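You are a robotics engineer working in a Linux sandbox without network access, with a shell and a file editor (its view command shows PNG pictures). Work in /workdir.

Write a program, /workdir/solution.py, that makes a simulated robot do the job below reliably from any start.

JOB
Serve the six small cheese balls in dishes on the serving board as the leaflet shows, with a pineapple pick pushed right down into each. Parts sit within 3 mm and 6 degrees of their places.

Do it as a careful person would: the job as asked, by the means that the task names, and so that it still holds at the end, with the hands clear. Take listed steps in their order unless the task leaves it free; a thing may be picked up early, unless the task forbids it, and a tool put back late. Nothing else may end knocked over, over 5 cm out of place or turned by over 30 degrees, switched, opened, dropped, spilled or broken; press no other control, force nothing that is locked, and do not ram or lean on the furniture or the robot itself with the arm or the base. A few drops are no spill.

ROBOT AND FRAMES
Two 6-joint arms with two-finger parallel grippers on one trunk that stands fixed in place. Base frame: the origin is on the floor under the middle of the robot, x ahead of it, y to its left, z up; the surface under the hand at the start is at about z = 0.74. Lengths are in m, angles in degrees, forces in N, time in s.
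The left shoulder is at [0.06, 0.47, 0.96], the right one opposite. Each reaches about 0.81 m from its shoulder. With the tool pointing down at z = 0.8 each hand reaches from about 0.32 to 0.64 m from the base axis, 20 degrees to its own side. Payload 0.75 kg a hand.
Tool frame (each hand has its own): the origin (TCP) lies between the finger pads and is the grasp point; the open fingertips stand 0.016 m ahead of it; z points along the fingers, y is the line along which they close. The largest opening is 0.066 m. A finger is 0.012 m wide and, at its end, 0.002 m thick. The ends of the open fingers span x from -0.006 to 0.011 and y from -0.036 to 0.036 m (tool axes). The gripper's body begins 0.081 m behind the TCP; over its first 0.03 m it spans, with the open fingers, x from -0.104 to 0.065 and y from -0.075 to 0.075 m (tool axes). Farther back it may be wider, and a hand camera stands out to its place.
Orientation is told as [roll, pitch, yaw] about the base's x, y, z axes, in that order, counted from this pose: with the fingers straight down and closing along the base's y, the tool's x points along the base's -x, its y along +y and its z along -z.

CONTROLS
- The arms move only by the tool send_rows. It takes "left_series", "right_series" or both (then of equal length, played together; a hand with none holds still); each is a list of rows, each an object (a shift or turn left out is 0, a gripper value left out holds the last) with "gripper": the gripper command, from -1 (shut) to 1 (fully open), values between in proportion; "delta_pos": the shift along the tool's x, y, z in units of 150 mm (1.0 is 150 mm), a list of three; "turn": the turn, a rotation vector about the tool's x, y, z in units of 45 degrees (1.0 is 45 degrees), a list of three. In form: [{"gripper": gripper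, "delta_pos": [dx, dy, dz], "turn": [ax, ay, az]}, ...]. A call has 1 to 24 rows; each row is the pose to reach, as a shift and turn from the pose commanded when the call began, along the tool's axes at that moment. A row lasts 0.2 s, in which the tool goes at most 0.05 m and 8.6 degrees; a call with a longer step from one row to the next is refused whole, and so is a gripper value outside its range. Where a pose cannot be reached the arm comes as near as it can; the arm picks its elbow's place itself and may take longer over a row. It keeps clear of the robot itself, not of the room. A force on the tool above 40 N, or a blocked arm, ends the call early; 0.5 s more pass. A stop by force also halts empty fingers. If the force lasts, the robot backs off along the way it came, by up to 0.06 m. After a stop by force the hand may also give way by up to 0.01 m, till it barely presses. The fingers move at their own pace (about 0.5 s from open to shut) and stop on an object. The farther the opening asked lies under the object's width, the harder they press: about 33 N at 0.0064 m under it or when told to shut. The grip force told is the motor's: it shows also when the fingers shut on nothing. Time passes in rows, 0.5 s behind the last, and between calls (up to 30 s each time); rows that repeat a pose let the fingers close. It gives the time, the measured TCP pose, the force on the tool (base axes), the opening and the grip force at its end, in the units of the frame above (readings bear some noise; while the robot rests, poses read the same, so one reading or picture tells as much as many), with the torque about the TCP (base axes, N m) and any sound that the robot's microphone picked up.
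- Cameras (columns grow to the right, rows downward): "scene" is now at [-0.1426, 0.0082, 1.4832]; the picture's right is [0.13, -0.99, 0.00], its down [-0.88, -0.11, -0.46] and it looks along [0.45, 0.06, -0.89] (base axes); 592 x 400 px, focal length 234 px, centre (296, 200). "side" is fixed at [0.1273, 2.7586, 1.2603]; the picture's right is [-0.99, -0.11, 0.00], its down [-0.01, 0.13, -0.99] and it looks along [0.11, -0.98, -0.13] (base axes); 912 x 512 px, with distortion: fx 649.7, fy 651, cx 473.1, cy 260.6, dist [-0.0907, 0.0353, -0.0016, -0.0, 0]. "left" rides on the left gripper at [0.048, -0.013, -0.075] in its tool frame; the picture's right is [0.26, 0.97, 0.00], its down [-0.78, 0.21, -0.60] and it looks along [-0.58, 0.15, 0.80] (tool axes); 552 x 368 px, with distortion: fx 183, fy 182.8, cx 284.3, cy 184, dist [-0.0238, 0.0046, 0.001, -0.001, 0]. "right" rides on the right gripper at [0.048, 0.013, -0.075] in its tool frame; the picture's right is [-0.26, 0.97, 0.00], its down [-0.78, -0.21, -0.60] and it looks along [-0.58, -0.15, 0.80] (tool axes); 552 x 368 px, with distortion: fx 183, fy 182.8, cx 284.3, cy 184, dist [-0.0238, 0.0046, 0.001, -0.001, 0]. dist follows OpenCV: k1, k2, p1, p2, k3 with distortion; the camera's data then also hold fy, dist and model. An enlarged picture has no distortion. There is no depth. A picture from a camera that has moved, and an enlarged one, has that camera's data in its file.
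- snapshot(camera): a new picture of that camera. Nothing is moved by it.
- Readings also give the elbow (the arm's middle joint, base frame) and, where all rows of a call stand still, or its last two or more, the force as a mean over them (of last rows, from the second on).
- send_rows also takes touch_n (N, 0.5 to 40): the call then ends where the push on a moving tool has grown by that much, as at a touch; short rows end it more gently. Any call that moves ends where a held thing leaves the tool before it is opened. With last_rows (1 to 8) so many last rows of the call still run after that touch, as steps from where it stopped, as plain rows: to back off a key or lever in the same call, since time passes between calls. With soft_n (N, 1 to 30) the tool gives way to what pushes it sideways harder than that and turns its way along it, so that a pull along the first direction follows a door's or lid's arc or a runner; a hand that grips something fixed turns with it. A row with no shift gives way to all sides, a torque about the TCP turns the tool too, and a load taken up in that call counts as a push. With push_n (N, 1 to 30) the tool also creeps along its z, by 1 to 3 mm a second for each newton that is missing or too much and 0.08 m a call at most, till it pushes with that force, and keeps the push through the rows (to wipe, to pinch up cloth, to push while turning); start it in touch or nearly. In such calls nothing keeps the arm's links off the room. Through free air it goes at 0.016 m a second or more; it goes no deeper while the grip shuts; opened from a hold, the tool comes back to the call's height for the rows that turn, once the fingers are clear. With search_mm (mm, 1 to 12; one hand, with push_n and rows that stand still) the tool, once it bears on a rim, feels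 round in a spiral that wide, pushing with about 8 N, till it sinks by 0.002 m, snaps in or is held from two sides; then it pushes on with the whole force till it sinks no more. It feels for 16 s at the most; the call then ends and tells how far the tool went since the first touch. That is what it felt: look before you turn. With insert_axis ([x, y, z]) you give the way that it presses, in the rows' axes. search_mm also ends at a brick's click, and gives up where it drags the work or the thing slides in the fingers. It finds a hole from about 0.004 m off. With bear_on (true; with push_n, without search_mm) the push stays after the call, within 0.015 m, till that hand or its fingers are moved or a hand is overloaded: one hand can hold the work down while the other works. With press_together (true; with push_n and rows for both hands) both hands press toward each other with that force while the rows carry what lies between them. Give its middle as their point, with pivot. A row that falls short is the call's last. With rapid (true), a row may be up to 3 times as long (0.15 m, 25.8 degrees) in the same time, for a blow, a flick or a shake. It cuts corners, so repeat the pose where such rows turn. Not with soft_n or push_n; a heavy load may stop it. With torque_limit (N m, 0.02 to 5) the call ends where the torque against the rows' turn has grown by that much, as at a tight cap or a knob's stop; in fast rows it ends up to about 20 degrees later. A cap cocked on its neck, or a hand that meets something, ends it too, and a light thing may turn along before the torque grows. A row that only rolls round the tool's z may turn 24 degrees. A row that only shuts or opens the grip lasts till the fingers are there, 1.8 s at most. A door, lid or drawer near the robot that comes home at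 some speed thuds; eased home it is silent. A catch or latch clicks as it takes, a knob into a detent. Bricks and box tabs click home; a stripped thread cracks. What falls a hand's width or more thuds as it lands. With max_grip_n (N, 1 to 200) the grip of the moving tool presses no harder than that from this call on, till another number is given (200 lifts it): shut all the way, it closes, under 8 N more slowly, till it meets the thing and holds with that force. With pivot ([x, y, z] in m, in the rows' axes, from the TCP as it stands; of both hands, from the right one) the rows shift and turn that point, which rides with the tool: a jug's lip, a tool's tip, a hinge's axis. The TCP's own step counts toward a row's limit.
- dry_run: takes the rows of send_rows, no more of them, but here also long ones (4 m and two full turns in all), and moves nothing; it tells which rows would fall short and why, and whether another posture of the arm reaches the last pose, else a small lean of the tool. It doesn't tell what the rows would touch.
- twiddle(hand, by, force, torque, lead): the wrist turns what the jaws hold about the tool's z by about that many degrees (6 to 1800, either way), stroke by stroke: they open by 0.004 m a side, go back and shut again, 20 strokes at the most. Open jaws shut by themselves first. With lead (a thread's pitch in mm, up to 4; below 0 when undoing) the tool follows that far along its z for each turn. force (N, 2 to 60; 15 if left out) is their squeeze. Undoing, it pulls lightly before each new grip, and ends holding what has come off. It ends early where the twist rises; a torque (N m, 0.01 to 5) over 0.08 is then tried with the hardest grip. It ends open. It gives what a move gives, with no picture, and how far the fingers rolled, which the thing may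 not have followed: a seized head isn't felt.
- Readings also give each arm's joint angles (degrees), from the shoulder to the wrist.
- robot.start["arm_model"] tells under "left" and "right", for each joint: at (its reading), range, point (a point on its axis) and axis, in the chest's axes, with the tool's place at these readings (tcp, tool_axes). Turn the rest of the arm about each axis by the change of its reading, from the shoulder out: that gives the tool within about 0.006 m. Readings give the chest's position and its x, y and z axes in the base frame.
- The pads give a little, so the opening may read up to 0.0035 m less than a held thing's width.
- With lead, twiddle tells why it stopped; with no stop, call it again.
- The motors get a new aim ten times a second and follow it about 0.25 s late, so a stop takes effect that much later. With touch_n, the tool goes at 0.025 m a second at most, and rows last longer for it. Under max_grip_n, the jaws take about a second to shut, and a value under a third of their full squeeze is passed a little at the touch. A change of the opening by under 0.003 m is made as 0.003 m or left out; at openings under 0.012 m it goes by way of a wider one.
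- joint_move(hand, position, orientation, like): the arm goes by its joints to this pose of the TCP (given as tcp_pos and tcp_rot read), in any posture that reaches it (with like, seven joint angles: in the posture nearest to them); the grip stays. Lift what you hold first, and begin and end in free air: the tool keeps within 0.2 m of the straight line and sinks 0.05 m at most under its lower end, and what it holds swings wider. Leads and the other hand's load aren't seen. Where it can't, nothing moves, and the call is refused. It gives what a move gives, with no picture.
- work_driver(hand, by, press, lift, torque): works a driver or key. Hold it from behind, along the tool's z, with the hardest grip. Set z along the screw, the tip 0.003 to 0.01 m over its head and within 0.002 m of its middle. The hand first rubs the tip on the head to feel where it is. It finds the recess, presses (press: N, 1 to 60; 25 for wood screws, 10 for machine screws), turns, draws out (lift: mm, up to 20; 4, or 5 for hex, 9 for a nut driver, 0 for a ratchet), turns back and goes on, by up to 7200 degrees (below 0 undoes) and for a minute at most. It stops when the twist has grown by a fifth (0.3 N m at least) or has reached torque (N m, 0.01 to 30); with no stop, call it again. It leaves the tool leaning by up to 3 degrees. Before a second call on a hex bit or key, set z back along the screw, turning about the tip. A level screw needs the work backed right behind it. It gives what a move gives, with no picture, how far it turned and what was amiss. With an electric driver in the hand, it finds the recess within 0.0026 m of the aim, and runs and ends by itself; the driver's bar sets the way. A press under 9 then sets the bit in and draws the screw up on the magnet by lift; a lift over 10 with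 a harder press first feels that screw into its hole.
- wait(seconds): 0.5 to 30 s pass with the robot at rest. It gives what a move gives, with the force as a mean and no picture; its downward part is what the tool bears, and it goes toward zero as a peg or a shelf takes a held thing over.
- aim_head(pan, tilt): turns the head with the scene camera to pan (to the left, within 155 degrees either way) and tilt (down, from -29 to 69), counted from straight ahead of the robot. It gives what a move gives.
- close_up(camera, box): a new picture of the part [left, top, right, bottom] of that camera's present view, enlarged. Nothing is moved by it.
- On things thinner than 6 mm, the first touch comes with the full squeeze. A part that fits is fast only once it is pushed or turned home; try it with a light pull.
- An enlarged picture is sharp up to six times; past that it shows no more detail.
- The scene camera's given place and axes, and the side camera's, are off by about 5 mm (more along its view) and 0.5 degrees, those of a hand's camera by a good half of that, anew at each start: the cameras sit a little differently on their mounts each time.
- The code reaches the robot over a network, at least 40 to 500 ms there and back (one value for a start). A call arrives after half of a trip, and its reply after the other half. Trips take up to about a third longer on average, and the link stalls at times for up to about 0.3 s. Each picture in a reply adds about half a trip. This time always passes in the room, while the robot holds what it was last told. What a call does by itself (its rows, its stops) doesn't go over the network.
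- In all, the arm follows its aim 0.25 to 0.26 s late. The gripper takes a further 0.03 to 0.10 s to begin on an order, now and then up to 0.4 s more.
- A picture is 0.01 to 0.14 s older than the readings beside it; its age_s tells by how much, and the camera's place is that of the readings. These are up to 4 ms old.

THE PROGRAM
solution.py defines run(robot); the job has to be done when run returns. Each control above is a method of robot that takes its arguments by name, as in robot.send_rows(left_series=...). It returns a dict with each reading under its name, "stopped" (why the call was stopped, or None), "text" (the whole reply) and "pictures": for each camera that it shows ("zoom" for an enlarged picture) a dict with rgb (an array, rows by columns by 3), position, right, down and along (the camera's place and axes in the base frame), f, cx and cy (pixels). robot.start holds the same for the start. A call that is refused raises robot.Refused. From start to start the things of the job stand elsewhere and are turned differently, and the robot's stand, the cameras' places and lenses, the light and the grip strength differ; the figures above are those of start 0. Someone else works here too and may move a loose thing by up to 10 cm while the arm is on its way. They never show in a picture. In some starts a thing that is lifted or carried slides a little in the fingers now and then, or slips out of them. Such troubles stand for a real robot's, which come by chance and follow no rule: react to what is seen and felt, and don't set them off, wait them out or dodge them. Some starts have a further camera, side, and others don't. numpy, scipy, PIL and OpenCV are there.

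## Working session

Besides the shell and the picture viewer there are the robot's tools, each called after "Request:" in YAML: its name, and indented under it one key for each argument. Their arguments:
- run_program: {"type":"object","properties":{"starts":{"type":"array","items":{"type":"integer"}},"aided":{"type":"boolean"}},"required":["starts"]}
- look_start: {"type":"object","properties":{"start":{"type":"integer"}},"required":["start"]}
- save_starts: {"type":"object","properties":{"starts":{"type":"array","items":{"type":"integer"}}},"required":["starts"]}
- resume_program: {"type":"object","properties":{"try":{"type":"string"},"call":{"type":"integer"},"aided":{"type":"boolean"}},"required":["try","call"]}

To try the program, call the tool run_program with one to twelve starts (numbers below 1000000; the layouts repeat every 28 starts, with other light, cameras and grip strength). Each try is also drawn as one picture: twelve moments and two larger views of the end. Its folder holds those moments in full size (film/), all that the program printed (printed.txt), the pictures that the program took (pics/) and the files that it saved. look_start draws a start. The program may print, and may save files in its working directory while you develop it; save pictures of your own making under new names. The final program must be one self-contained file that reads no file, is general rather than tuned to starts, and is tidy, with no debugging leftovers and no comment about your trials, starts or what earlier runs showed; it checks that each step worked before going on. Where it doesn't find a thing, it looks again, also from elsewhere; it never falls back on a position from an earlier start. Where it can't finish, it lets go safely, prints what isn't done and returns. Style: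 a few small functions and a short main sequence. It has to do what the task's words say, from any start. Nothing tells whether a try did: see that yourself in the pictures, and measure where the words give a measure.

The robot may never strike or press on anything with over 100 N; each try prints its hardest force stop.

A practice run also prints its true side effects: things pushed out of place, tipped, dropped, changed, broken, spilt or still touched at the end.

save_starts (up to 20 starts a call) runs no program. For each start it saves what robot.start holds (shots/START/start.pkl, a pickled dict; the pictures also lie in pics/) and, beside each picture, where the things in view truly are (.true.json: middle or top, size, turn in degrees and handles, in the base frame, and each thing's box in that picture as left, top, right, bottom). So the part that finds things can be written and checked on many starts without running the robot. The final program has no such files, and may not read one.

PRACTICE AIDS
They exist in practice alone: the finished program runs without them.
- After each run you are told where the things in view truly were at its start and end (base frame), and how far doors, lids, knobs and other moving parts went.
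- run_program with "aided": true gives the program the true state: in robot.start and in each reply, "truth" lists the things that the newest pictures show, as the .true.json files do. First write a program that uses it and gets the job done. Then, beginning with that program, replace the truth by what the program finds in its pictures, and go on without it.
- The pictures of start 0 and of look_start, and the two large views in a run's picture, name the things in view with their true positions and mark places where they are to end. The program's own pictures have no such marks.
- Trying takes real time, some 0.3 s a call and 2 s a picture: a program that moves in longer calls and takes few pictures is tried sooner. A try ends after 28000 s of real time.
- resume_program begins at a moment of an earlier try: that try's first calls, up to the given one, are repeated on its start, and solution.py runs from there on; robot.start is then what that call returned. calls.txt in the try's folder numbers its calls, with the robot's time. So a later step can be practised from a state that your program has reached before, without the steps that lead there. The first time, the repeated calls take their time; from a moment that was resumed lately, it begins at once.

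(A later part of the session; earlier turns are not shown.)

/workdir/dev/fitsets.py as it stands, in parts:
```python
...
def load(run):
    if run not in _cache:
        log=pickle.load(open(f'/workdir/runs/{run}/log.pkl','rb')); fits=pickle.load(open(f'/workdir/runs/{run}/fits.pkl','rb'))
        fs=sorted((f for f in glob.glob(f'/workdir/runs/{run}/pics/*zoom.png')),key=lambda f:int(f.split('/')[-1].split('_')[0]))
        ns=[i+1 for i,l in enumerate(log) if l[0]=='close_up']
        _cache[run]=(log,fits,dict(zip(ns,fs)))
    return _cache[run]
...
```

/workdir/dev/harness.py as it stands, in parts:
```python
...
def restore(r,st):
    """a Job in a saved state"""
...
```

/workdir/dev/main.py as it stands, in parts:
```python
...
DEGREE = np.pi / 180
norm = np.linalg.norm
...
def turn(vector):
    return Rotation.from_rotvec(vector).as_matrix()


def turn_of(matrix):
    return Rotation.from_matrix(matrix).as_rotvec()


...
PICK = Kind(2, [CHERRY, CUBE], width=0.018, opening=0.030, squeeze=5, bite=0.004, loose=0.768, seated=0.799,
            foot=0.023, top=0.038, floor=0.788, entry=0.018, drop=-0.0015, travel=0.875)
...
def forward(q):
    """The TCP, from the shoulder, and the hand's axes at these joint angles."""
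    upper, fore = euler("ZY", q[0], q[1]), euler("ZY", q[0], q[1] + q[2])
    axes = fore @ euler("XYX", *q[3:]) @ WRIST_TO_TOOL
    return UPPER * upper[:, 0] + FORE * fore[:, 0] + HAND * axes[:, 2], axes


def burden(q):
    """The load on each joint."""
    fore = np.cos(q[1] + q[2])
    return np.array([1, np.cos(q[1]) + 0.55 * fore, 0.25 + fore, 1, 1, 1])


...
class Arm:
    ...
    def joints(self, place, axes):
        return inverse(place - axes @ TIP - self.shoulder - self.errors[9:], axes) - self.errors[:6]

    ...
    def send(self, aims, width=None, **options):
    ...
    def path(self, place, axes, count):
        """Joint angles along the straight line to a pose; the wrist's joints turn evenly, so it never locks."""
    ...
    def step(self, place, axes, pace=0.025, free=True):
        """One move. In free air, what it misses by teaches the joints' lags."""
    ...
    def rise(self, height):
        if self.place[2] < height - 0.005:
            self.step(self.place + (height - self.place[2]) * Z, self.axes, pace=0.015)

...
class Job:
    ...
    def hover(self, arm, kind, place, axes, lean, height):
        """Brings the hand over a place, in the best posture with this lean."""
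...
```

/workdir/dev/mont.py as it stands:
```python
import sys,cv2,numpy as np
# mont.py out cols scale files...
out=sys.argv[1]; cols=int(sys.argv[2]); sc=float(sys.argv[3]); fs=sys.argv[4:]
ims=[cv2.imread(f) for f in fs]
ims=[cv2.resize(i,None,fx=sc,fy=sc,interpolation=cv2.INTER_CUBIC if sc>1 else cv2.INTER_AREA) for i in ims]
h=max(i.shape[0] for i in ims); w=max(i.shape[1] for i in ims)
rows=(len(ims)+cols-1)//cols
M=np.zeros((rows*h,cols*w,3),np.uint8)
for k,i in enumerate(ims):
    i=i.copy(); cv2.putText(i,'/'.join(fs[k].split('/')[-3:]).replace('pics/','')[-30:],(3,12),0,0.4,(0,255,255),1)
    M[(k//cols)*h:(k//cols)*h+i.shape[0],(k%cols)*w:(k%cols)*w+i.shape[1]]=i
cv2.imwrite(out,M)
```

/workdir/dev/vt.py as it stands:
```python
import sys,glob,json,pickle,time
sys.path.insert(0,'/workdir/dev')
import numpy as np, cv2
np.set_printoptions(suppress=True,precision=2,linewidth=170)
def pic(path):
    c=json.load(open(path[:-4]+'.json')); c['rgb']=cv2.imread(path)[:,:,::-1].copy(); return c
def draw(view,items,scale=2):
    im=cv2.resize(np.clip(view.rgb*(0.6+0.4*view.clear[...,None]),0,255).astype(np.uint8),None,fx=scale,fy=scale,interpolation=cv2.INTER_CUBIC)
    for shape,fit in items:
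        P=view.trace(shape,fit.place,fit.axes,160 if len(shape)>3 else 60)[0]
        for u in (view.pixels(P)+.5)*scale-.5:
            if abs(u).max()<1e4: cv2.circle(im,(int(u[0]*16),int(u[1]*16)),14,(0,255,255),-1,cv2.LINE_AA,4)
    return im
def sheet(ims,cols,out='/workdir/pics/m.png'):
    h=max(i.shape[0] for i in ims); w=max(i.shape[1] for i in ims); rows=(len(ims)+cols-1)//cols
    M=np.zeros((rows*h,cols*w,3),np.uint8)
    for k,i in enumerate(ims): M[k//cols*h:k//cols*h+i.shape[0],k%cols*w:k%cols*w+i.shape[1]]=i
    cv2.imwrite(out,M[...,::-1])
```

```bash
cd /workdir; for d in runs/013_*; do echo $d $(stat -c '%y' $d/* | sort | sed -n '1p;$p' | cut -c12-19); done; grep -n -B4 -A3 STOPPED runs/014_start2/out.txt | cut -c1-260 | head -70
cat > dev/exp2.py <<'E'
import harness,pickle
from main import *
import main as M
def main(r):
    job=harness.restore(r,pickle.load(open('/workdir/dev/st14.pkl','rb')))
    rng=np.random.default_rng(1); res={}
    for ai,seat in ((1,0),(1,2),(0,1)):
        arm=job.arms[ai]; goal=job.seat(seat,PICK)
        hand=job.hover(arm,PICK,goal,job.board.axes,20*DEGREE,0.05); base=arm.place
        print('q',np.degrees(arm.q))
        out=(base-arm.shoulder)*[1,1,0]; out/=norm(out); side=np.cross(Z,out); w=(side+0.8*out)*DEGREE
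        lags=arm.lags.copy()
        for method in 'abc':
            sign=1
            for k in range(12):
                tgt=arm.place+rng.normal(size=3)*0.001
                kind='small'
                if k%3==1: tgt=base+rng.normal(size=3)*0.001-0.010*Z; kind='down'
                if k%3==2: tgt=base; kind='up'
                sign=-sign
                if method=='a': arm.step(tgt,arm.axes if norm(turn_of(arm.axes.T@hand))<DEGREE else hand,pace=0.008,free=False)
                if method=='b': arm.step(tgt,turn(0.6*sign*w)@hand,pace=0.008,free=False)
                if method=='c':
                    p0=arm.path(tgt,hand,3); q1=arm.joints(tgt,turn(1.2*w)@hand); path=np.r_[p0[:1],(p0+np.array([0,.6,1,1])[:,None]*(q1-p0[-1]))[1:],[p0[-1]+0.4*(q1-p0[-1])],p0[-1:]]
                    rates=np.diff(path,axis=0); lg=np.where(rates>0,arm.lags[1],arm.lags[0])
                    rows=[*zip(path[1:],lg),*[(path[-1],lg[-1])]*2,(path[-1],arm.lags.mean(0))]
                    arm.send([forward(q-l*burden(q)) for q,l in rows])
                e=arm.place-tgt; e=np.array([e@out,e@side,e[2]])*1000
                res.setdefault((method,kind),[]).append(e); print(ai,seat,method,kind,e)
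        arm.rise(0.87)
    for k,v in res.items(): print(k,'mean',np.mean(v,0).round(2),'rms',np.sqrt(np.mean(np.square(v),0)).round(2).tolist())
E
cat > solution.py <<'E'
import sys; sys.path.insert(0,'/workdir/dev')
import harness, exp2
def run(robot): harness.run(robot,main=exp2.main)
E
```

```text
runs/013_start110 00:00:00 14:34:34
runs/013_start35 00:00:00 14:34:38
runs/013_start37 00:00:00 14:34:43
runs/013_start48 00:00:00 14:34:33
runs/013_start69 00:00:00 14:34:33
runs/013_start89 00:00:00 14:34:46
326-   666 coat+ q0.91 d[-0.   0.  -0.1] turn[ 0.7 -0.8 -0. ] | true [340. 109. 773.] err [-1.   5.3  1. ] tilt 0 yaw 6.0
327-   668 go x2 miss [-0.5  0.3  1. ]
328-   672 go x4 miss [-1.5  0.7  0.3]
329-   673 grip 1.0 -> 35.5 at [337.4 117.2 771.9] q [ 65. -20.  36.   2.  51.   1.]
330:   STOPPED 675 time: 1192.1 | left_tcp_pos: [0.2992, 0.4702, 1.0463] | left_tcp_rot: [0.1, 0.8, 0.0] | left_wrist_force: [0.4, -0.1, 0.6] | left_mean force: [0.13, 0.24, 0.13] | left_ft_torque: [0.01, 0.0, -0.01] | left_grip_width: 0.043 | left_grip_force:
331-paprika ball: stopped in row 6 (right hand): the held thing left the tool; the commanded pose is now the measured one
332-   676 grip 27.3 -> 27.2 at [342.9 116.2 827. ] q [ 64. -24.  34.   2.  58.   0.]
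333-[681 1206s 1344s] find_board (array([419.5,  73.7, 758. ]), np.float64(-0.2), 0.82)
--
398-   848 cherry+ q0.69 d[ 1.2 -0.4 -0.6] turn[-0.7 -2.5  0.2] | true [ 540.  -201.   767.5] err [-2.4  0.8  4.5] tilt 0 yaw -101.0
399-   851 go x3 miss [ 0.1 -0.6  0.2]
400-   855 go x4 miss [-0.   0.3 -0.9]
401-   856 grip 1.0 -> 17.7 at [ 538.7 -199.5  769. ] q [ 35. -36.  70. -20.  42.  61.]
402:   STOPPED 857 time: 1591.5 | left_tcp_pos: [0.2993, 0.47, 1.0461] | left_tcp_rot: [0.0, 1.1, 0.2] | left_wrist_force: [5.0, -0.7, 3.2] | left_mean force: [2.58, 0.09, 0.1] | left_ft_torque: [-0.07, 0.32, -0.01] | left_grip_width: 0.037 | left_grip_force: 
403-pick: stopped in row 7 (right hand): the held thing left the tool; the commanded pose is now the measured one
404-   858 grip 9.0 -> 9.0 at [ 541.8 -198.6  802.6] q [ 35. -40.  69. -19.  46.  60.]
405-[863 1604s 1814s] find_board (array([419.5,  73.9, 758. ]), np.float64(-0.1), 0.82)
--
478-   1114 cherry+ q0.58 d[ 0.3 -1.3 -0.8] turn[-2.4 -0.4  0.3] | true [419.  110.  798.5] err [ -4.  -74.1   3.9] tilt 0 yaw -90.0
479-   1115 go x1 miss [-0.6 -0.7 -0.3]
480-   1119 go x4 miss [ 1.5  0.8 -2. ]
481-   1120 grip 1.0 -> 17.7 at [416.3  35.1 796.8] q [-43. -37.  67. -29.  46.  63.]
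482:   STOPPED 1122 time: 2189.4 | left_tcp_pos: [0.42, 0.0406, 0.8832] | left_tcp_rot: [-4.4, -25.2, -87.8] | left_wrist_force: [1.4, -1.6, 0.0] | left_mean force: [1.27, -0.61, -7.21] | left_ft_torque: [-0.01, 0.11, -0.01] | left_grip_width: 0.0 | left_grip_
483-pick: stopped in row 9 (left hand): the held thing left the tool; the commanded pose is now the measured one
484-   1123 grip 7.0 -> 6.0 at [414.5  37.6 864.8] q [-43. -43.  63. -25.  57.  57.]
485-[1128 2201s 2469s] find_board (array([419.5,  73.8, 758. ]), np.float64(-0.1), 0.82)
```

Request:
resume_program:
  try: "014_start2"
  call: 732
  aided: true

```text
start 2: the program ran to its end; ended at 1314 s after 1 calls; force stops 0; side effects: none; picture: runs/017_start2/film.png
truly, at the start (base frame, m): serving board middle [0.45, 0.07, 0.749], turned 0.0 degrees; tasting dish middle [0.286, 0.372, 0.749], turned -61.0 degrees; pecan cheese ball middle [0.327, -0.2, 0.762], turned -91.0 degrees; tasting dish middle [0.288, 0.215, 0.749], turned 163.0 degrees; chive cheese ball middle [0.399, -0.202, 0.762], turned -91.0 degrees; tasting dish middle [0.406, 0.443, 0.749], turned 170.0 degrees; paprika cheese ball middle [0.326, -0.268, 0.762], turned -91.0 degrees; tasting dish middle [0.404, 0.294, 0.749], turned -5.0 degrees; paprika cheese ball middle [0.324, -0.336, 0.762], turned -91.0 degrees; tasting dish middle [0.507, 0.427, 0.749], turned -107.0 degrees; pecan cheese ball middle [0.396, -0.338, 0.762], turned -91.0 degrees; tasting dish middle [0.591, 0.21, 0.749], turned -29.0 degrees; chive cheese ball middle [0.398, -0.27, 0.762], turned -91.0 degrees; pineapple pick middle [0.558, -0.113, 0.775], turned -101.0 degrees; pineapple pick middle [0.549, -0.158, 0.775], turned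 -101.0 degrees; pineapple pick middle [0.54, -0.202, 0.775], turned -101.0 degrees
truly, at the end (base frame, m): serving board middle [0.45, 0.07, 0.749], turned 0.0 degrees; tasting dish middle [0.498, 0.109, 0.76], turned -19.0 degrees; pecan cheese ball middle [0.421, 0.108, 0.775], turned -137.0 degrees; tasting dish middle [0.498, 0.032, 0.76], turned -145.0 degrees; chive cheese ball middle [0.42, 0.032, 0.775], turned -45.0 degrees; tasting dish middle [0.421, 0.107, 0.76], turned 78.0 degrees; paprika cheese ball middle [0.497, 0.032, 0.775], turned -25.0 degrees; tasting dish middle [0.421, 0.032, 0.76], turned 18.0 degrees; paprika cheese ball middle [0.343, 0.108, 0.775], turned 8.0 degrees; tasting dish middle [0.343, 0.032, 0.76], turned -128.0 degrees; pecan cheese ball middle [0.342, 0.031, 0.775], turned -133.0 degrees; tasting dish middle [0.343, 0.108, 0.76], turned -91.0 degrees; chive cheese ball middle [0.497, 0.108, 0.775], turned 28.0 degrees; pineapple pick middle [0.558, -0.113, 0.775], turned -101.0 degrees; pineapple pick middle [0.549, -0.158, 0.775], turned -101.0 degrees; pineapple pick middle [0.54, -0.202, 0.775], turned -101.0 degrees
```

```bash
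cd /workdir; ls runs | tail -3; cat runs/017_start2/out.txt | cut -c1-200 | tail -30; cat runs/017_start2/printed.txt | tail
```

```text
015_start2
016_start2
017_start2
Traceback (most recent call last):
  File "/workdir/dev/harness.py", line 88, in run
    try: (main or M.run)(r)
         ~~~~~~~~~~~~~~~^^^
  File "/workdir/dev/exp2.py", line 9, in main
    hand=job.hover(arm,PICK,goal,job.board.axes,20*DEGREE,0.05); base=arm.place
  File "/workdir/dev/main.py", line 804, in hover
    arm.travel(place + kind.bite * hand[:, 2] + height * Z, hand, kind.travel)
    ~~~~~~~~~~^^^^^^^^^^^^^^^^^^^^^^^^^^^^^^^^^^^^^^^^^^^^^^^^^^^^^^^^^^^^^^^^
  File "/workdir/dev/main.py", line 495, in travel
    self.go(np.r_[place[:2], max(height, place[2])], axes, within=0.008)
    ~~~~~~~^^^^^^^^^^^^^^^^^^^^^^^^^^^^^^^^^^^^^^^^^^^^^^^^^^^^^^^^^^^^^
  File "/workdir/dev/harness.py", line 83, in g2
    try: return go(a,place,axes,within,*b,**k)
                ~~^^^^^^^^^^^^^^^^^^^^^^^^^^^^
  File "/workdir/dev/main.py", line 483, in go
    self.step(place, self.axes if aligned else axes, **options)
    ~~~~~~~~~^^^^^^^^^^^^^^^^^^^^^^^^^^^^^^^^^^^^^^^^^^^^^^^^^^
  File "/workdir/dev/main.py", line 463, in step
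    self.send(aims[first:first + 24])
    ~~~~~~~~~^^^^^^^^^^^^^^^^^^^^^^^^
  File "/workdir/dev/main.py", line 427, in send
    place, axes = self.aim
    ^^^^^^^^^^^
TypeError: cannot unpack non-iterable NoneType object
END calls 1 sim 1314.2 real 1
```

```bash
cd /workdir; sed -i 's/    rng=np.random.default_rng(1); res={}/    rng=np.random.default_rng(1); res={}; job.park()/' dev/exp2.py
```

```text
(no output)
```

Request:
resume_program:
  try: "014_start2"
  call: 732
  aided: true

```text
start 2: the program ran to its end; ended at 1578 s after 125 calls; force stops 0; side effects: none; picture: runs/018_start2/film.png
truly, at the start (base frame, m): serving board middle [0.45, 0.07, 0.749], turned 0.0 degrees; tasting dish middle [0.286, 0.372, 0.749], turned -61.0 degrees; pecan cheese ball middle [0.327, -0.2, 0.762], turned -91.0 degrees; tasting dish middle [0.288, 0.215, 0.749], turned 163.0 degrees; chive cheese ball middle [0.399, -0.202, 0.762], turned -91.0 degrees; tasting dish middle [0.406, 0.443, 0.749], turned 170.0 degrees; paprika cheese ball middle [0.326, -0.268, 0.762], turned -91.0 degrees; tasting dish middle [0.404, 0.294, 0.749], turned -5.0 degrees; paprika cheese ball middle [0.324, -0.336, 0.762], turned -91.0 degrees; tasting dish middle [0.507, 0.427, 0.749], turned -107.0 degrees; pecan cheese ball middle [0.396, -0.338, 0.762], turned -91.0 degrees; tasting dish middle [0.591, 0.21, 0.749], turned -29.0 degrees; chive cheese ball middle [0.398, -0.27, 0.762], turned -91.0 degrees; pineapple pick middle [0.558, -0.113, 0.775], turned -101.0 degrees; pineapple pick middle [0.549, -0.158, 0.775], turned -101.0 degrees; pineapple pick middle [0.54, -0.202, 0.775], turned -101.0 degrees
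truly, at the end (base frame, m): serving board middle [0.45, 0.07, 0.749], turned 0.0 degrees; tasting dish middle [0.498, 0.109, 0.76], turned -19.0 degrees; pecan cheese ball middle [0.421, 0.108, 0.775], turned -137.0 degrees; tasting dish middle [0.498, 0.032, 0.76], turned -145.0 degrees; chive cheese ball middle [0.42, 0.032, 0.775], turned -45.0 degrees; tasting dish middle [0.421, 0.107, 0.76], turned 78.0 degrees; paprika cheese ball middle [0.497, 0.032, 0.775], turned -25.0 degrees; tasting dish middle [0.421, 0.032, 0.76], turned 18.0 degrees; paprika cheese ball middle [0.343, 0.108, 0.775], turned 8.0 degrees; tasting dish middle [0.343, 0.032, 0.76], turned -128.0 degrees; pecan cheese ball middle [0.342, 0.031, 0.775], turned -133.0 degrees; tasting dish middle [0.343, 0.108, 0.76], turned -91.0 degrees; chive cheese ball middle [0.497, 0.108, 0.775], turned 28.0 degrees; pineapple pick middle [0.558, -0.113, 0.775], turned -101.0 degrees; pineapple pick middle [0.549, -0.158, 0.775], turned -101.0 degrees; pineapple pick middle [0.54, -0.202, 0.775], turned -101.0 degrees
```

```bash
cd /workdir; grep -v '^[01] ' runs/018_start2/out.txt | cut -c1-200; grep '^[01] ' runs/018_start2/out.txt | awk '{printf "%s  ", $0; if (NR%3==0) print ""}'
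```

```text
q [ 57.4 -39.9  60.4  14.4  51.  -38. ]
q [ 50.6 -29.8  41.8  15.1  60.8 -43.4]
q [-44.2 -58.2  92.5 -24.2  44.4  61.2]
('a', 'small') mean [ 0.3 -0.2 -0.1] rms [1.18, 0.64, 1.28]
('a', 'down') mean [-0.  -0.4  0.1] rms [0.85, 0.64, 1.12]
('a', 'up') mean [ 0.4 -0.5  0.8] rms [1.23, 0.8, 1.56]
('b', 'small') mean [ 0.1 -0.2  0.5] rms [1.03, 0.97, 1.62]
('b', 'down') mean [0.  0.1 0.3] rms [0.74, 0.59, 1.56]
('b', 'up') mean [-0.1 -0.4 -0.1] rms [0.58, 0.97, 1.15]
('c', 'small') mean [ 0.   0.2 -0.6] rms [0.85, 0.95, 1.3]
('c', 'down') mean [-0.3 -0.2 -0.4] rms [0.99, 0.78, 0.86]
('c', 'up') mean [ 0.3 -0.5 -0.5] rms [0.71, 0.64, 0.78]
END calls 125 sim 1577.5 real 198
1 0 a small [ 2.7 -0.2  0.8]  1 0 a down [-0.5 -0.9 -0.5]  1 0 a up [-0.8 -1.1  1.4]  
1 0 a small [ 0.6 -0.9 -0.4]  1 0 a down [-1.4 -0.4 -0.4]  1 0 a up [-0.9  0.   1.4]  
1 0 a small [-0.3  0.1  0.6]  1 0 a down [ 1.3 -1.   1.9]  1 0 a up [-2.  -1.5 -0.5]  
1 0 a small [ 0.7  0.7 -0.3]  1 0 a down [ 0.9 -1.   1.1]  1 0 a up [-0.  -0.5 -1.6]  
1 0 b small [ 0.4 -0.8 -0.1]  1 0 b down [0.  0.3 1.7]  1 0 b up [-0.5 -0.9 -0.4]  
1 0 b small [1.5 0.  2.2]  1 0 b down [0.3 0.6 0.1]  1 0 b up [ 0.  -1.5  1.6]  
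1 0 b small [ 0.8 -1.5 -0.1]  1 0 b down [0.5 0.7 3.3]  1 0 b up [-0.9  1.3 -2.1]  
1 0 b small [-0.9 -0.2  2.7]  1 0 b down [-1.1 -0.6  0.5]  1 0 b up [ 0.3 -0.2 -0. ]  
1 0 c small [-0.9 -0.7  1.2]  1 0 c down [-0.3 -1.3 -1.3]  1 0 c up [-0.   0.4 -0.1]  
1 0 c small [ 0.6 -1.8 -1.2]  1 0 c down [ 1.7 -0.8 -0.6]  1 0 c up [ 0.7 -0.4 -1.5]  
1 0 c small [-0.9 -1.   0.7]  1 0 c down [ 0.6 -0.6  1.1]  1 0 c up [ 0.6 -0.2  0.6]  
1 0 c small [ 2.2 -0.1 -1. ]  1 0 c down [-0.6 -0.2 -0.8]  1 0 c up [ 0.7  0.1 -1. ]  
1 2 a small [ 0.4 -0.4  0.5]  1 2 a down [-1.4  0.1 -0.4]  1 2 a up [0.9 0.6 3.9]  
1 2 a small [-1.1 -0.6 -3.5]  1 2 a down [-0.4  0.7  0.5]  1 2 a up [0.6 0.  2. ]  
1 2 a small [ 0.1 -1.1 -0.6]  1 2 a down [-0.3 -0.  -0.5]  1 2 a up [ 1.  -0.3  1.3]  
1 2 a small [ 1.9 -0.2  2. ]  1 2 a down [-0.2  0.  -1.3]  1 2 a up [ 2.1 -0.5  0.9]  
1 2 b small [1.9 0.4 2.7]  1 2 b down [ 1.6 -0.8 -1.6]  1 2 b up [-1.2 -1.5 -2.1]  
1 2 b small [ 0.9 -1.   0.8]  1 2 b down [-0.5 -0.7 -1.7]  1 2 b up [0.3 0.4 1.3]  
1 2 b small [-1.2 -1.2 -2.9]  1 2 b down [-1.1  0.   1.7]  1 2 b up [-0.1 -1.6  1. ]  
1 2 b small [ 0.4 -0.3  1.5]  1 2 b down [-0.3  0.8 -2.2]  1 2 b up [-0.1 -0.3  0.6]  
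1 2 c small [-0.5  1.   0.5]  1 2 c down [-0.8  0.3  0.4]  1 2 c up [-0.8 -0.6 -0.8]  
1 2 c small [ 0.4  1.2 -3. ]  1 2 c down [-1.9  1.3 -0.9]  1 2 c up [-0.8 -1.1 -1.5]  
1 2 c small [ 0.1  0.8 -1. ]  1 2 c down [-0.8  0.4 -1.9]  1 2 c up [ 0.1 -0.4  0.4]  
1 2 c small [-0.7  0.5 -0.8]  1 2 c down [-0.4 -0.3 -0.3]  1 2 c up [ 1.2 -0.5 -0.3]  
0 1 a small [-1.5  0.3 -0.3]  0 1 a down [ 1.3 -0.5  2.5]  0 1 a up [ 1.5 -0.9  0.7]  
0 1 a small [-0.5  0.2 -0.5]  0 1 a down [ 0.  -0.6 -0.4]  0 1 a up [ 1.7 -1.2  0.6]  
0 1 a small [ 0.8 -1.   0.8]  0 1 a down [ 0.1 -0.9 -0.5]  0 1 a up [ 0.5  0.1 -0.3]  
0 1 a small [ 0.4  0.9 -0.4]  0 1 a down [ 0.2 -0.1 -0.8]  0 1 a up [ 0.7 -1.1 -0.1]  
0 1 b small [-0.2 -0.7 -0. ]  0 1 b down [0.3 0.5 0.8]  0 1 b up [ 0.  -0.5 -0.9]  
0 1 b small [-0.6  0.8 -0. ]  0 1 b down [ 0.2  0.8 -0.1]  0 1 b up [ 0.3  0.8 -0.8]  
0 1 b small [-0.4  2.  -0.9]  0 1 b down [-0.5 -0.2  1. ]  0 1 b up [-0.7 -0.6 -0. ]  
0 1 b small [-1.5  0.5 -0.2]  0 1 b down [ 0.8 -0.   0.3]  0 1 b up [0.8 0.2 0. ]  
0 1 c small [0.6 1.  0.4]  0 1 c down [-1.4  0.4  0. ]  0 1 c up [ 0.3 -1.1 -0.5]  
0 1 c small [ 0.4  0.3 -1.3]  0 1 c down [ 0.6 -1.5 -0.3]  0 1 c up [ 0.8 -0.2 -0.4]  
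0 1 c small [-0.2  0.1 -0.4]  0 1 c down [-0.8 -0.1 -0.6]  0 1 c up [ 0.6 -1.2 -0.3]  
0 1 c small [-0.8  1.2 -1.7]  0 1 c down [-0.1 -0.5 -0.1]  0 1 c up [ 0.8 -0.3 -0.3]  
```

```bash
cd /workdir; sed -n 151,345p runs/014_start2/out.txt | grep -v -E 'board q|find_board|STOPPED' | sed -e 's/ turn\[[^]]*\]//' -e 's/  */ /g' | cut -c1-130
```

```text
[298 532s 579s] choose right pecan ball [ 325.8 -197.3 760. ] lean 30 seat 3 goal 3
 302 grip 53.0 -> 53.0 at [ 325.8 -193.7 816.6] q [ 30. -62. 112. 48. 40. -111.]
 303 coat q0.81 d[-1.6 0.5 1. ] | true [ 327. -200. 760.] err [-2.7 3.2 1. ] tilt 0 yaw -91.0
 303 coat+ q0.78 d[ 0. 0. -0.] | true [ 327. -200. 760.] err [-2.7 3.2 1. ] tilt 0 yaw -91.0
 304 go x1 miss [ 0.5 -0.3 -0. ]
 308 go x4 miss [ 0.3 -0.1 0.2]
 309 grip 1.0 -> 35.0 at [ 324. -194.4 756.8] q [ 30. -53. 112. 58. 34. -124.]
 318 go x5 miss [-0.9 -0.1 -0.3]
 321 coat+ q0.56 d[-0.3 -0.7 0.5] | true [421. 108. 811.] err [-1.4 3.1 2. ] tilt 1 yaw -138.0
 321 rim q0.94 d[-0.6 -2. 1.6] | true [422. 107. 769.] err [-2.1 2.8 1.9] tilt 0 yaw 78.0
 323 go x2 miss [ 0.3 -0.4 -0.3]
 326 go x3 miss [ 1.1 1.1 -0.6]
 327 grip 43.0 -> 43.2 at [423.1 115. 773.7] q [ 58. -17. 34. 1. 42. 1.]
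 329 rim q0.92 d[-0.4 -1.4 1.7] | true [421. 107. 769.] err [-0.9 3.4 2. ] tilt 0 yaw 78.0
 329 coat+ q0.58 d[-0.1 1.1 -0. ] | true [421. 108. 773.] err [-0.9 3.5 2. ] tilt 0 yaw -137.0
[329 593s 644s] check misfit 0.36 [1, 1, 1, 2, 1, 1]
[329 593s 644s] choose right pecan ball [ 394.3 -334.7 760. ] lean 20 seat 0 goal 0
 335 grip 53.0 -> 53.2 at [ 395.7 -333.5 815.7] q [ 12. -68. 116. 33. 32. -85.]
 336 coat q0.92 d[ 0.5 -0.8 0.7] | true [ 396. -338. 760.] err [-1.2 2.5 0.7] tilt 0 yaw -91.0
 336 coat+ q0.90 d[-0. 0. -0.1] | true [ 396. -338. 760.] err [-1.2 2.5 0.6] tilt 0 yaw -91.0
 338 go x2 miss [ 0.4 -0.4 0.1]
 340 go x2 miss [ 0.7 -0.1 0.3]
 341 grip 1.0 -> 35.2 at [ 395.4 -334.3 755.9] q [ 12. -57. 117. 44. 24. -98.]
 354 go x7 miss [-1.5 -2. -3. ]
 355 coat+ q0.72 d[-1.2 -0.8 1. ] | true [339. 29. 809.] err [-0.9 3.1 2.5] tilt 1 yaw -133.0
 355 rim q0.90 d[ 0.1 -0.2 0.6] | true [343. 32. 769.] err [-1.9 2.6 1.8] tilt 0 yaw -129.0
 357 go x2 miss [0.5 0.5 0.3]
 358 go x1 miss [-0. -0.4 0. ]
 359 grip 43.0 -> 42.5 at [343.7 35.4 771.5] q [ 65. -33. 62. -14. 44. 45.]
 361 rim q0.94 d[0.3 0.6 0.4] | true [343. 32. 769.] err [-1.7 3.4 1.5] tilt 0 yaw -128.0
 361 coat+ q0.78 d[-0.2 -0.9 -0. ] | true [342. 31. 773.] err [-0.9 3.5 1.5] tilt 0 yaw -133.0
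[361 647s 707s] check misfit 0.32 [2, 1, 1, 2, 1, 1]
[361 647s 707s] choose right chive ball [ 397.8 -198.9 760. ] lean 20 seat 2 goal 5
 365 grip 53.0 -> 53.2 at [ 399.9 -198.3 816.3] q [ 46. -59. 102. -24. 33. 67.]
 366 coat q0.79 d[ 0.8 -1.2 0.7] | true [ 399. -202. 760.] err [-0.4 1.9 0.7] tilt 0 yaw -91.0
 366 coat+ q0.76 d[-0.1 0. 0. ] | true [ 399. -202. 760.] err [-0.5 1.9 0.7] tilt 0 yaw -91.0
 367 go x1 miss [-0.1 0.2 -0.7]
 370 go x3 miss [-0.7 -0.1 -0.1]
 371 grip 1.0 -> 36.5 at [ 399.9 -199. 756.8] q [ 46. -51. 103. -33. 25. 76.]
 379 go x4 miss [-0.1 -0.1 0.3]
 380 coat+ q0.57 d[ 1.1 0.8 -0.2] | true [420. 31. 813.] err [0.3 5.3 0.2] tilt 2 yaw -36.0
 382 coat+ q0.60 d[ 0.5 0.6 -0.3] | true [419. 30. 813.] err [1.3 6.3 0.3] tilt 4 yaw -36.0
 382 rim q0.93 d[0.2 0. 1.2] | true [421. 32. 769.] err [-1.1 2.9 1.9] tilt 0 yaw 11.0
 389 go x7 miss [ 0.4 0.5 -0.2]
 392 go x3 miss [-0.2 -0.4 0.6]
 393 grip 43.0 -> 43.5 at [418.7 34.7 772.6] q [ 54. -30. 58. 3. 35. -1.]
[394 703s 776s] choose left chive ball [419.8 34.8 773. ] lean 20 seat 2 goal 2
 402 grip 43.0 -> 42.3 at [420.1 30.8 827.8] q [-49. -41. 65. -3. 47. 2.]
 403 coat q0.55 d[-1. -5.9 -5.5] | true [419. 30. 773.] err [-0.2 -1.1 -5.5] tilt 0 yaw -35.0
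 403 coat+ q0.59 d[1.8 1.6 2.5] | true [419. 30. 773.] err [ 1.6 0.5 -3. ] tilt 0 yaw -35.0
 410 go x7 miss [-0.7 0.4 -0.7]
 414 go x4 miss [-0.1 -3.2 3.6]
chive ball: the hand does not get there
 415 grip 49.0 -> 49.0 at [421.2 25.7 771.4] q [-49. -35. 67. -5. 38. 3.]
[422 759s 831s] survey pecan(493,652,760,0) chive(420,35,773,0) papri(322,-333,760,0) papri(323,-265,760,0) chive(395,-266,760,0)
[422 759s 831s] choose left chive ball [420.2 35.5 773. ] lean 25 seat 5 goal 5
 426 grip 43.0 -> 43.0 at [420.6 33.8 828.4] q [-53. -42. 70. 12. 42. -32.]
 427 coat q0.58 d[-2.7 -2.4 2.9] | true [419. 29. 773.] err [-1.6 4.1 2.9] tilt 0 yaw -31.0
 427 coat+ q0.61 d[-0.2 0.2 0.3] | true [419. 29. 773.] err [-1.8 4.3 3.2] tilt 0 yaw -31.0
 434 go x7 miss [-1.4 0.9 -0.2]
 438 go x4 miss [-1.5 -0.3 -0.4]
 439 grip 1.0 -> 36.5 at [417.9 33.2 773.4] q [-53. -37. 73. 15. 34. -35.]
 445 coat+ q0.66 d[ 0.7 -0.9 -1.4] | true [500. 107. 812.] err [-1. 3.2 1.2] tilt 0 yaw -60.0
 445 rim q0.93 d[0.2 0.9 1.7] | true [499. 107. 769.] err [-1.3 4.4 1.4] tilt 0 yaw -20.0
 450 go x5 miss [-0.1 0.2 -0. ]
 453 go x3 miss [0.8 0.3 1. ]
 454 grip 43.0 -> 43.5 at [498.6 111.8 775.2] q [-35. -37. 72. -21. 34. 39.]
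 456 rim q0.93 d[0.2 0.8 1.7] | true [499. 107. 769.] err [-1.3 4.3 1.4] tilt 0 yaw -20.0
 456 coat+ q0.71 d[ 1.9 -0.3 0. ] | true [500. 108. 773.] err [-0.3 2.9 1.4] tilt 0 yaw -61.0
[456 820s 891s] check misfit 0.73 [2, 1, 1, 2, 1, 1]
[456 820s 891s] choose left chive ball [497.5 110.5 773. ] lean 25 seat 2 goal 2
 458 grip 43.0 -> 43.5 at [499.3 107.5 831.1] q [-36. -43. 71. -12. 39. 20.]
 459 coat q0.69 d[2.6 0.6 1.2] | true [500. 108. 773.] err [0.2 3.1 1.2] tilt 0 yaw -61.0
 459 coat+ q0.68 d[-0. -0.1 -0.2] | true [500. 108. 773.] err [0.1 3. 0.9] tilt 0 yaw -61.0
 462 go x3 miss [ 0.5 -0.1 -0.2]
 466 go x4 miss [-0.4 -0.3 1.2]
 467 grip 1.0 -> 35.5 at [502.5 109.3 772.8] q [-36. -37. 72. -15. 31. 23.]
 473 coat+ q0.75 d[0.2 0.1 1.2] | true [420. 31. 813.] err [-0.1 3.6 2.1] tilt 1 yaw -45.0
 473 rim q0.93 d[-1.8 -0.5 1.9] | true [420. 31. 769.] err [-1.2 4.3 1.8] tilt 0 yaw 18.0
 476 go x3 miss [-0.1 -0.2 0.6]
 479 go x3 miss [-0.5 -0.1 -0.8]
 480 grip 43.0 -> 43.2 at [421.6 33.9 772.7] q [-53. -37. 73. 15. 33. -35.]
 482 rim q0.93 d[-1.5 -0.1 1.6] | true [421. 32. 769.] err [-1.9 3.8 1.5] tilt 0 yaw 18.0
 482 coat+ q0.66 d[ 0.7 -0. 0. ] | true [420. 32. 773.] err [-0.2 3.7 1.6] tilt 0 yaw -45.0
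[482 860s 946s] check misfit 0.28 [2, 1, 2, 2, 1, 1]
[482 860s 946s] choose right chive ball [ 395.8 -266.9 760. ] lean 25 seat 1 goal 5
 490 grip 53.0 -> 53.5 at [ 396.5 -268.1 813.6] q [ 43. -62. 108. -36. 39. 101.]
 491 coat q0.81 d[ 0.1 -2.3 1. ] | true [ 398. -270. 760.] err [-2.1 0.8 1. ] tilt 0 yaw -91.0
 491 coat+ q0.77 d[-0. -0. -0.1] | true [ 398. -270. 760.] err [-2.1 0.8 0.9] tilt 0 yaw -91.0
 496 go x5 miss [ 0.2 0.3 -0.6]
 497 go x1 miss [ 0.4 0.3 -0.4]
 498 grip 1.0 -> 35.7 at [ 398.9 -269.6 756.2] q [ 43. -52. 109. -45. 32. 112.]
 506 coat+ q0.76 d[0.2 0.1 0.1] | true [344. 107. 811.] err [-1.3 5.1 2.1] tilt 2 yaw 12.0
 506 rim q0.93 d[-0. -1.4 1.2] | true [343. 107. 769.] err [-1.3 4. 1.7] tilt 0 yaw -75.0
 513 go x7 miss [-1. -1.4 -2.6]
 516 go x3 miss [0.5 0.9 1.5]
 517 grip 43.0 -> 42.8 at [342.8 114.9 773.5] q [ 63. -23. 43. 7. 44. -14.]
[518 929s 1021s] choose left chive ball [341.7 112.5 773. ] lean 20 seat 5 goal 5
 525 grip 43.0 -> 43.2 at [342.4 111.4 828.7] q [-54. -58. 97. 11. 35. -32.]
 526 coat q0.66 d[-2.1 4.6 1.4] | true [343. 107. 773.] err [-3.4 10. 1.4] tilt 0 yaw 12.0
 526 coat+ q0.56 d[-0.6 -0. 1.1] | true [343. 107. 773.] err [-4. 10. 2.4] tilt 0 yaw 12.0
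 529 go x3 miss [ 0. -0.4 -0. ]
 533 go x4 miss [-0.1 -0.5 0.3]
 534 grip 1.0 -> 36.2 at [339.9 116.2 772.3] q [-53. -51. 99. 14. 26. -36.]
 540 coat+ q0.75 d[ 3.9 -2. -0.1] | true [504. 105. 812.] err [-1.7 4.1 2.4] tilt 0 yaw 13.0
 543 coat+ q0.71 d[ 0.9 -0.3 -0.5] | true [500. 107. 811.] err [-0.3 3.8 1.9] tilt 7 yaw 14.0
 543 rim q0.94 d[-0.5 -0.1 1.9] | true [499. 107. 769.] err [-1.6 4.6 1.7] tilt 0 yaw -22.0
 550 go x7 miss [ 0.3 -0.1 0.5]
 553 go x3 miss [ 0.8 -0.3 -0. ]
 554 grip 43.0 -> 43.2 at [495.3 113.7 773.5] q [-40. -39. 77. 8. 26. -20.]
 556 rim q0.93 d[-0.3 2.2 1.6] | true [499. 109. 769.] err [-1.3 4.9 1.4] tilt 0 yaw -22.0
 556 coat+ q0.66 d[ 2.2 -2.2 0. ] | true [500. 108. 773.] err [-0.2 3.7 1.4] tilt 0 yaw 14.0
[556 996s 1102s] check misfit 1.02 [2, 1, 2, 2, 1, 1]
[556 996s 1102s] choose left chive ball [497.9 111.7 773. ] lean 25 seat 5 goal 5
 558 grip 43.0 -> 43.2 at [500.3 110.7 827.8] q [-40. -43. 72. 5. 38. -16.]
 559 coat q0.52 d[-1.7 -3.5 -2.8] | true [500. 108. 773.] err [-3.8 0.2 -2.8] tilt 0 yaw 14.0
 559 coat+ q0.36 d[2.5 1.2 2.9] | true [500. 108. 773.] err [-1.3 1.4 0.2] tilt 0 yaw 14.0
 565 go x6 miss [ 0.1 0.2 -0.4]
 569 go x4 miss [ 0.6 -0.5 1.5]
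 570 grip 1.0 -> 36.2 at [499.1 105. 771.9] q [-40. -37. 72. 7. 31. -19.]
 576 coat+ q0.65 d[-1.1 0.7 3.6] | true [495. 109. 817.] err [0.7 5. 1.2] tilt 1 yaw 34.0
 578 coat+ q0.71 d[-0.3 0.1 0.1] | true [496. 108. 810.] err [1.2 4.4 1.6] tilt 5 yaw 35.0
 578 rim q0.94 d[-1.1 1.5 1.4] | true [499. 110. 769.] err [-2.3 4.2 1.6] tilt 0 yaw -20.0
 581 go x3 miss [ 0.2 -0.7 -0.2]
 583 go x2 miss [-0.4 0.5 0.2]
 584 grip 43.0 -> 42.5 at [501.4 112.9 772.6] q [-44. -36. 73. 30. 34. -60.]
 586 rim q0.92 d[-1.1 1.1 1.7] | true [498. 109. 769.] err [-1.2 4.8 1.9] tilt 0 yaw -19.0
 586 coat+ q0.62 d[ 0. -0.6 0. ] | true [497. 108. 773.] err [-0.1 5.3 1.9] tilt 0 yaw 28.0
[586 1040s 1153s] check misfit 0.38 [2, 1, 2, 2, 1, 2]
[586 1040s 1153s] choose right paprika ball [ 324. -265.2 760. ] lean 25 seat 4 goal 4
 594 grip 53.0 -> 52.7 at [ 327.7 -263.5 816.8] q [ 52. -71. 123. -42. 32. 100.]
 595 coat q0.96 d[-0.2 -1.1 1.6] | true [ 326. -268. 760.] err [-2.2 1.7 1.6] tilt 0 yaw -91.0
 595 coat+ q0.95 d[-0. 0. -0.] | true [ 326. -268. 760.] err [-2.3 1.7 1.5] tilt 0 yaw -91.0
 597 go x2 miss [ 0.4 -0.7 0.1]
 601 go x4 miss [-1.2 0.8 -0.4]
 602 grip 1.0 -> 35.5 at [ 324.7 -267.6 755.8] q [ 52. -60. 124. -59. 24. 120.]
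 617 go x7 miss [-0.9 -1.2 -2. ]
 618 coat+ q0.85 d[-0.1 -0.5 -0.4] | true [497. 30. 809.] err [-0.3 3.2 2. ] tilt 1 yaw -25.0
 618 rim q0.92 d[-0.7 -0.1 0.8] | true [499. 32. 769.] err [-1.6 2.3 1.7] tilt 0 yaw -145.0
 624 go x6 miss [ 0. 0.8 -0.1]
 626 go x2 miss [ 0. 0.1 -0.3]
 627 grip 43.0 -> 43.2 at [499.3 35.7 772.9] q [ 49. -19. 37. 1. 44. 0.]
 629 rim q0.93 d[-1. 0.3 0.5] | true [498. 32. 769.] err [-0.8 2.6 1.4] tilt 0 yaw -145.0
 629 coat+ q0.86 d[0. 0.8 0.1] | true [497. 32. 773.] err [0.2 3.5 1.5] tilt 0 yaw -25.0
[629 1115s 1236s] check misfit 0.49 [2, 1, 2, 2, 2, 2]
[629 1115s 1236s] choose right paprika ball [ 322.1 -333. 760. ] lean 20 seat 1 goal 1
 634 grip 53.0 -> 53.2 at [ 322.3 -332.6 816.3] q [ 41. -75. 127. -32. 35. 101.]
 635 coat q0.97 d[ 0.1 -2. 0.9] | true [ 324. -336. 760.] err [-1.8 1. 0.9] tilt 0 yaw -91.0
 635 coat+ q0.96 d[-0. 0. 0.] | true [ 324. -336. 760.] err [-1.8 1. 0.9] tilt 0 yaw -91.0
 637 go x2 miss [-0.5 0.7 0.6]
 641 go x4 miss [0.9 1. 0.3]
 642 grip 1.0 -> 35.7 at [ 323.8 -335.2 755.9] q [ 41. -63. 128. -47. 24. 118.]
 649 go x5 miss [-0.3 -2.7 -7.2]
 654 coat+ q0.74 d[ 0.4 0.2 -1. ] | true [341. 109. 810.] err [-0.9 4.6 1.2] tilt 5 yaw 7.0
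 654 rim q0.91 d[ 0.1 -1.1 1.6] | true [343. 108. 769.] err [-1.4 3.6 1.3] tilt 0 yaw -77.0
 657 go x3 miss [0.3 0.5 0.2]
 660 go x3 miss [0. 0.7 0. ]
 661 grip 43.0 -> 42.8 at [342.1 113.9 772.2] q [ 64. -19. 35. 2. 53. -0.]
 663 rim q0.94 d[-0.5 -0.8 1.7] | true [342. 108. 769.] err [-1. 3.9 1.4] tilt 0 yaw -77.0
 663 coat+ q0.88 d[-2.2 1.8 0. ] | true [340. 109. 773.] err [-1.1 4.7 1.4] tilt 0 yaw 6.0
[663 1174s 1304s] check misfit 0.96 [2, 1, 2, 2, 2, 2]
[663 1174s 1304s] choose right paprika ball [341.6 112.7 773. ] lean 20 seat 1 goal 1
 665 grip 43.0 -> 42.8 at [342.9 114.8 831. ] q [ 64. -25. 34. 2. 58. 0.]
 666 coat q0.92 d[-2.5 1.6 1.1] | true [340. 109. 773.] err [-0.9 5.3 1.1] tilt 0 yaw 6.0
 666 coat+ q0.91 d[-0. 0. -0.1] | true [340. 109. 773.] err [-1. 5.3 1. ] tilt 0 yaw 6.0
 668 go x2 miss [-0.5 0.3 1. ]
 672 go x4 miss [-1.5 0.7 0.3]
 673 grip 1.0 -> 35.5 at [337.4 117.2 771.9] q [ 65. -20. 36. 2. 51. 1.]
paprika ball: stopped in row 6 (right hand): the held thing left the tool; the commanded pose is now the measured one
 676 grip 27.3 -> 27.2 at [342.9 116.2 827. ] q [ 64. -24. 34. 2. 58. 0.]
[683 1206s 1350s] survey papri(341,111,773,0) pecan(493,652,760,0)
[683 1206s 1350s] choose right paprika ball [341.6 112. 773. ] lean 25 seat 1 goal 1
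 687 grip 43.0 -> 43.2 at [342.7 116. 828.2] q [ 67. -27. 40. -11. 52. 29.]
 688 coat q0.87 d[ 2.5 -2.3 2.2] | true [345. 105. 773.] err [-0.9 4.6 2.2] tilt 0 yaw 0.0
 688 coat+ q0.87 d[ 0.1 0. -0.2] | true [345. 105. 773.] err [-0.8 4.7 2. ] tilt 0 yaw 0.0
 691 go x3 miss [-0.1 -0.2 -0.1]
 695 go x4 miss [ 2.1 0.2 -0.2]
 696 grip 1.0 -> 36.2 at [346.8 110.4 773.1] q [ 67. -23. 44. -12. 44. 31.]
 701 coat+ q0.79 d[-0.4 -1.8 -0.8] | true [342. 106. 811.] err [-1.3 4.9 2.3] tilt 4 yaw 35.0
 701 rim q0.92 d[ 0.3 -0.8 1.2] | true [343. 108. 769.] err [-1.3 3.7 1.9] tilt 0 yaw -91.0
 704 go x3 miss [-0. 0.5 0.4]
```

```bash
cd /workdir; cat dev/layouts.py | head -40; python3 - <<'E'
import pickle
L=pickle.load(open('/workdir/runs/014_start2/log.pkl','rb'))
for i in (672,673,674,855,856,1119,1120,1121):
    n,k,r=L[i]; side='right' if 'right_series' in k else 'left'
    rows=k.get(side+'_series',[])
    print(i+1,n,len(rows),r['time'],r[side+'_tcp_pos'],r[side+'_grip_width'],r[side+'_grip_force'],r.get('heard'),[round(sum(x*x for x in w['delta_pos'])**.5*150) for w in rows])
print(L[-1][2].get('truth',[None])[0])
for n,k,r in L:
    if r.get('truth'): t=r['truth']
print(t[0],t[-1])
E
```

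```text
import json,glob,pickle,os,numpy as np
def layout(s):
    T={}
    for f in glob.glob(f'/workdir/shots/{s}/pics/*.true.json'):
        for t in json.load(open(f))['things']:
            T[(t['name'],tuple(t['centre']))]=t
    return list(T.values())
if __name__=='__main__':
  names=set()
  for s in range(28):
    L=layout(s); names|={(t['name'],tuple(t['size'])) for t in L}
    g=lambda n:[t for t in L if n in t['name']]
    b=g('serving board')[0]; a=np.radians(b['yaw']); c=np.array(b['centre'][:2])-0.03*np.array([np.cos(a),np.sin(a)])
    print(s,'B',c.round(2),b['yaw'],'D',' '.join('%d,%d'%(t['centre'][0]*100,t['centre'][1]*100) for t in sorted(g('dish'),key=lambda t:t['centre'])),'| balls',len(g('cheese ball')),np.mean([t['centre'][:2] for t in g('cheese ball')],0).round(2),'| picks',len(g('pineapple pick')),np.mean([t['centre'][:2] for t in g('pineapple pick')],0).round(2), [(t['name'][:8],t['centre'][:2],t['yaw']) for t in g('leaflet')])
  print(names)
673 send_rows 1 1188.0 [0.3337, 0.1192, 0.7916] 0.0355 4.4 None [0]
674 send_rows 6 1189.9 [0.3338, 0.1194, 0.812] 0.0355 4.3 None [24, 30, 41, 47, 47, 47]
675 send_rows 6 1192.1 [0.339, 0.1177, 0.8467] 0.0203 0.0 None [3, 8, 24, 33, 33, 33]
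856 send_rows 1 1588.8 [0.5349, -0.1943, 0.786] 0.0177 3.8 None [0]
857 send_rows 7 1591.5 [0.5375, -0.1932, 0.8196] 0.002 22.8 None [2, 7, 18, 30, 35, 35, 35]
1120 send_rows 1 2184.7 [0.4226, 0.0385, 0.8147] 0.0177 3.9 None [0]
1121 send_rows 7 2186.8 [0.4212, 0.0398, 0.8344] 0.0177 3.6 None [4, 7, 18, 30, 35, 35, 35]
1122 send_rows 9 2189.4 [0.42, 0.0406, 0.8832] 0.0 26.0 None [11, 7, 5, 19, 33, 44, 48, 48, 48]
{'name': 'serving board', 'centre': [0.45, 0.07, 0.749], 'size': [0.31, 0.16, 0.018], 'yaw': 0.0, 'tilt': 0, 'foot_top_z': [0.74, 0.758]}
{'name': 'serving board', 'centre': [0.45, 0.07, 0.749], 'size': [0.31, 0.16, 0.018], 'yaw': 0.0, 'tilt': 0, 'foot_top_z': [0.74, 0.758]} {'name': 'pineapple pick', 'centre': [0.433, 0.07, 0.778], 'size': [0.018, 0.018, 0.061], 'yaw': -73.0, 'tilt': 88, 'foot_top_z': [0.768, 0.788]}
```

```bash
cd /workdir; cat dev/fitsets.py; ls runs/014_start2/pics | sed -n '1,12p'; ls runs/014_start2/pics | wc -l; python3 dev/mont.py pics/m.png 3 0.8 $(for n in 303 366 595 329 456 629 321 445 618; do ls runs/014_start2/pics/*${n}_zoom.png 2>/dev/null | head -1; done)
```

```text
from vt import *
import main as M
_cache={}
def load(run):
    if run not in _cache:
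        log=pickle.load(open(f'/workdir/runs/{run}/log.pkl','rb')); fits=pickle.load(open(f'/workdir/runs/{run}/fits.pkl','rb'))
        fs=sorted((f for f in glob.glob(f'/workdir/runs/{run}/pics/*zoom.png')),key=lambda f:int(f.split('/')[-1].split('_')[0]))
        ns=[i+1 for i,l in enumerate(log) if l[0]=='close_up']
        _cache[run]=(log,fits,dict(zip(ns,fs)))
    return _cache[run]
def view(run,n):
    log,fits,files=load(run); f=[x for x in fits if x[0]==n][0]
    v=M.View(pic(files[n])); v.eye,v.axes=f[2],f[3]; return v
def truth(run,n,key,near):
    T=[t for t in load(run)[0][n-1][2]['truth'] if key in t['name']]
    return min(T,key=lambda t:M.norm(np.array(t['centre'])-near))
000_left.json
000_left.png
000_right.json
000_right.png
000_scene.json
000_scene.png
000_side.json
000_side.png
005_zoom.json
005_zoom.png
006_zoom.json
006_zoom.png
990
```

```bash
cd /workdir; python3 - <<'E'
import sys; sys.path.insert(0,'dev')
from fitsets import *
import subprocess
log,fits,files=load('014_start2')
subprocess.run(['python3','dev/mont.py','pics/m.png','3','0.9']+[files[n] for n in (303,366,595,329,456,629,321,445,618)])
E
```

```text
(no output)
```

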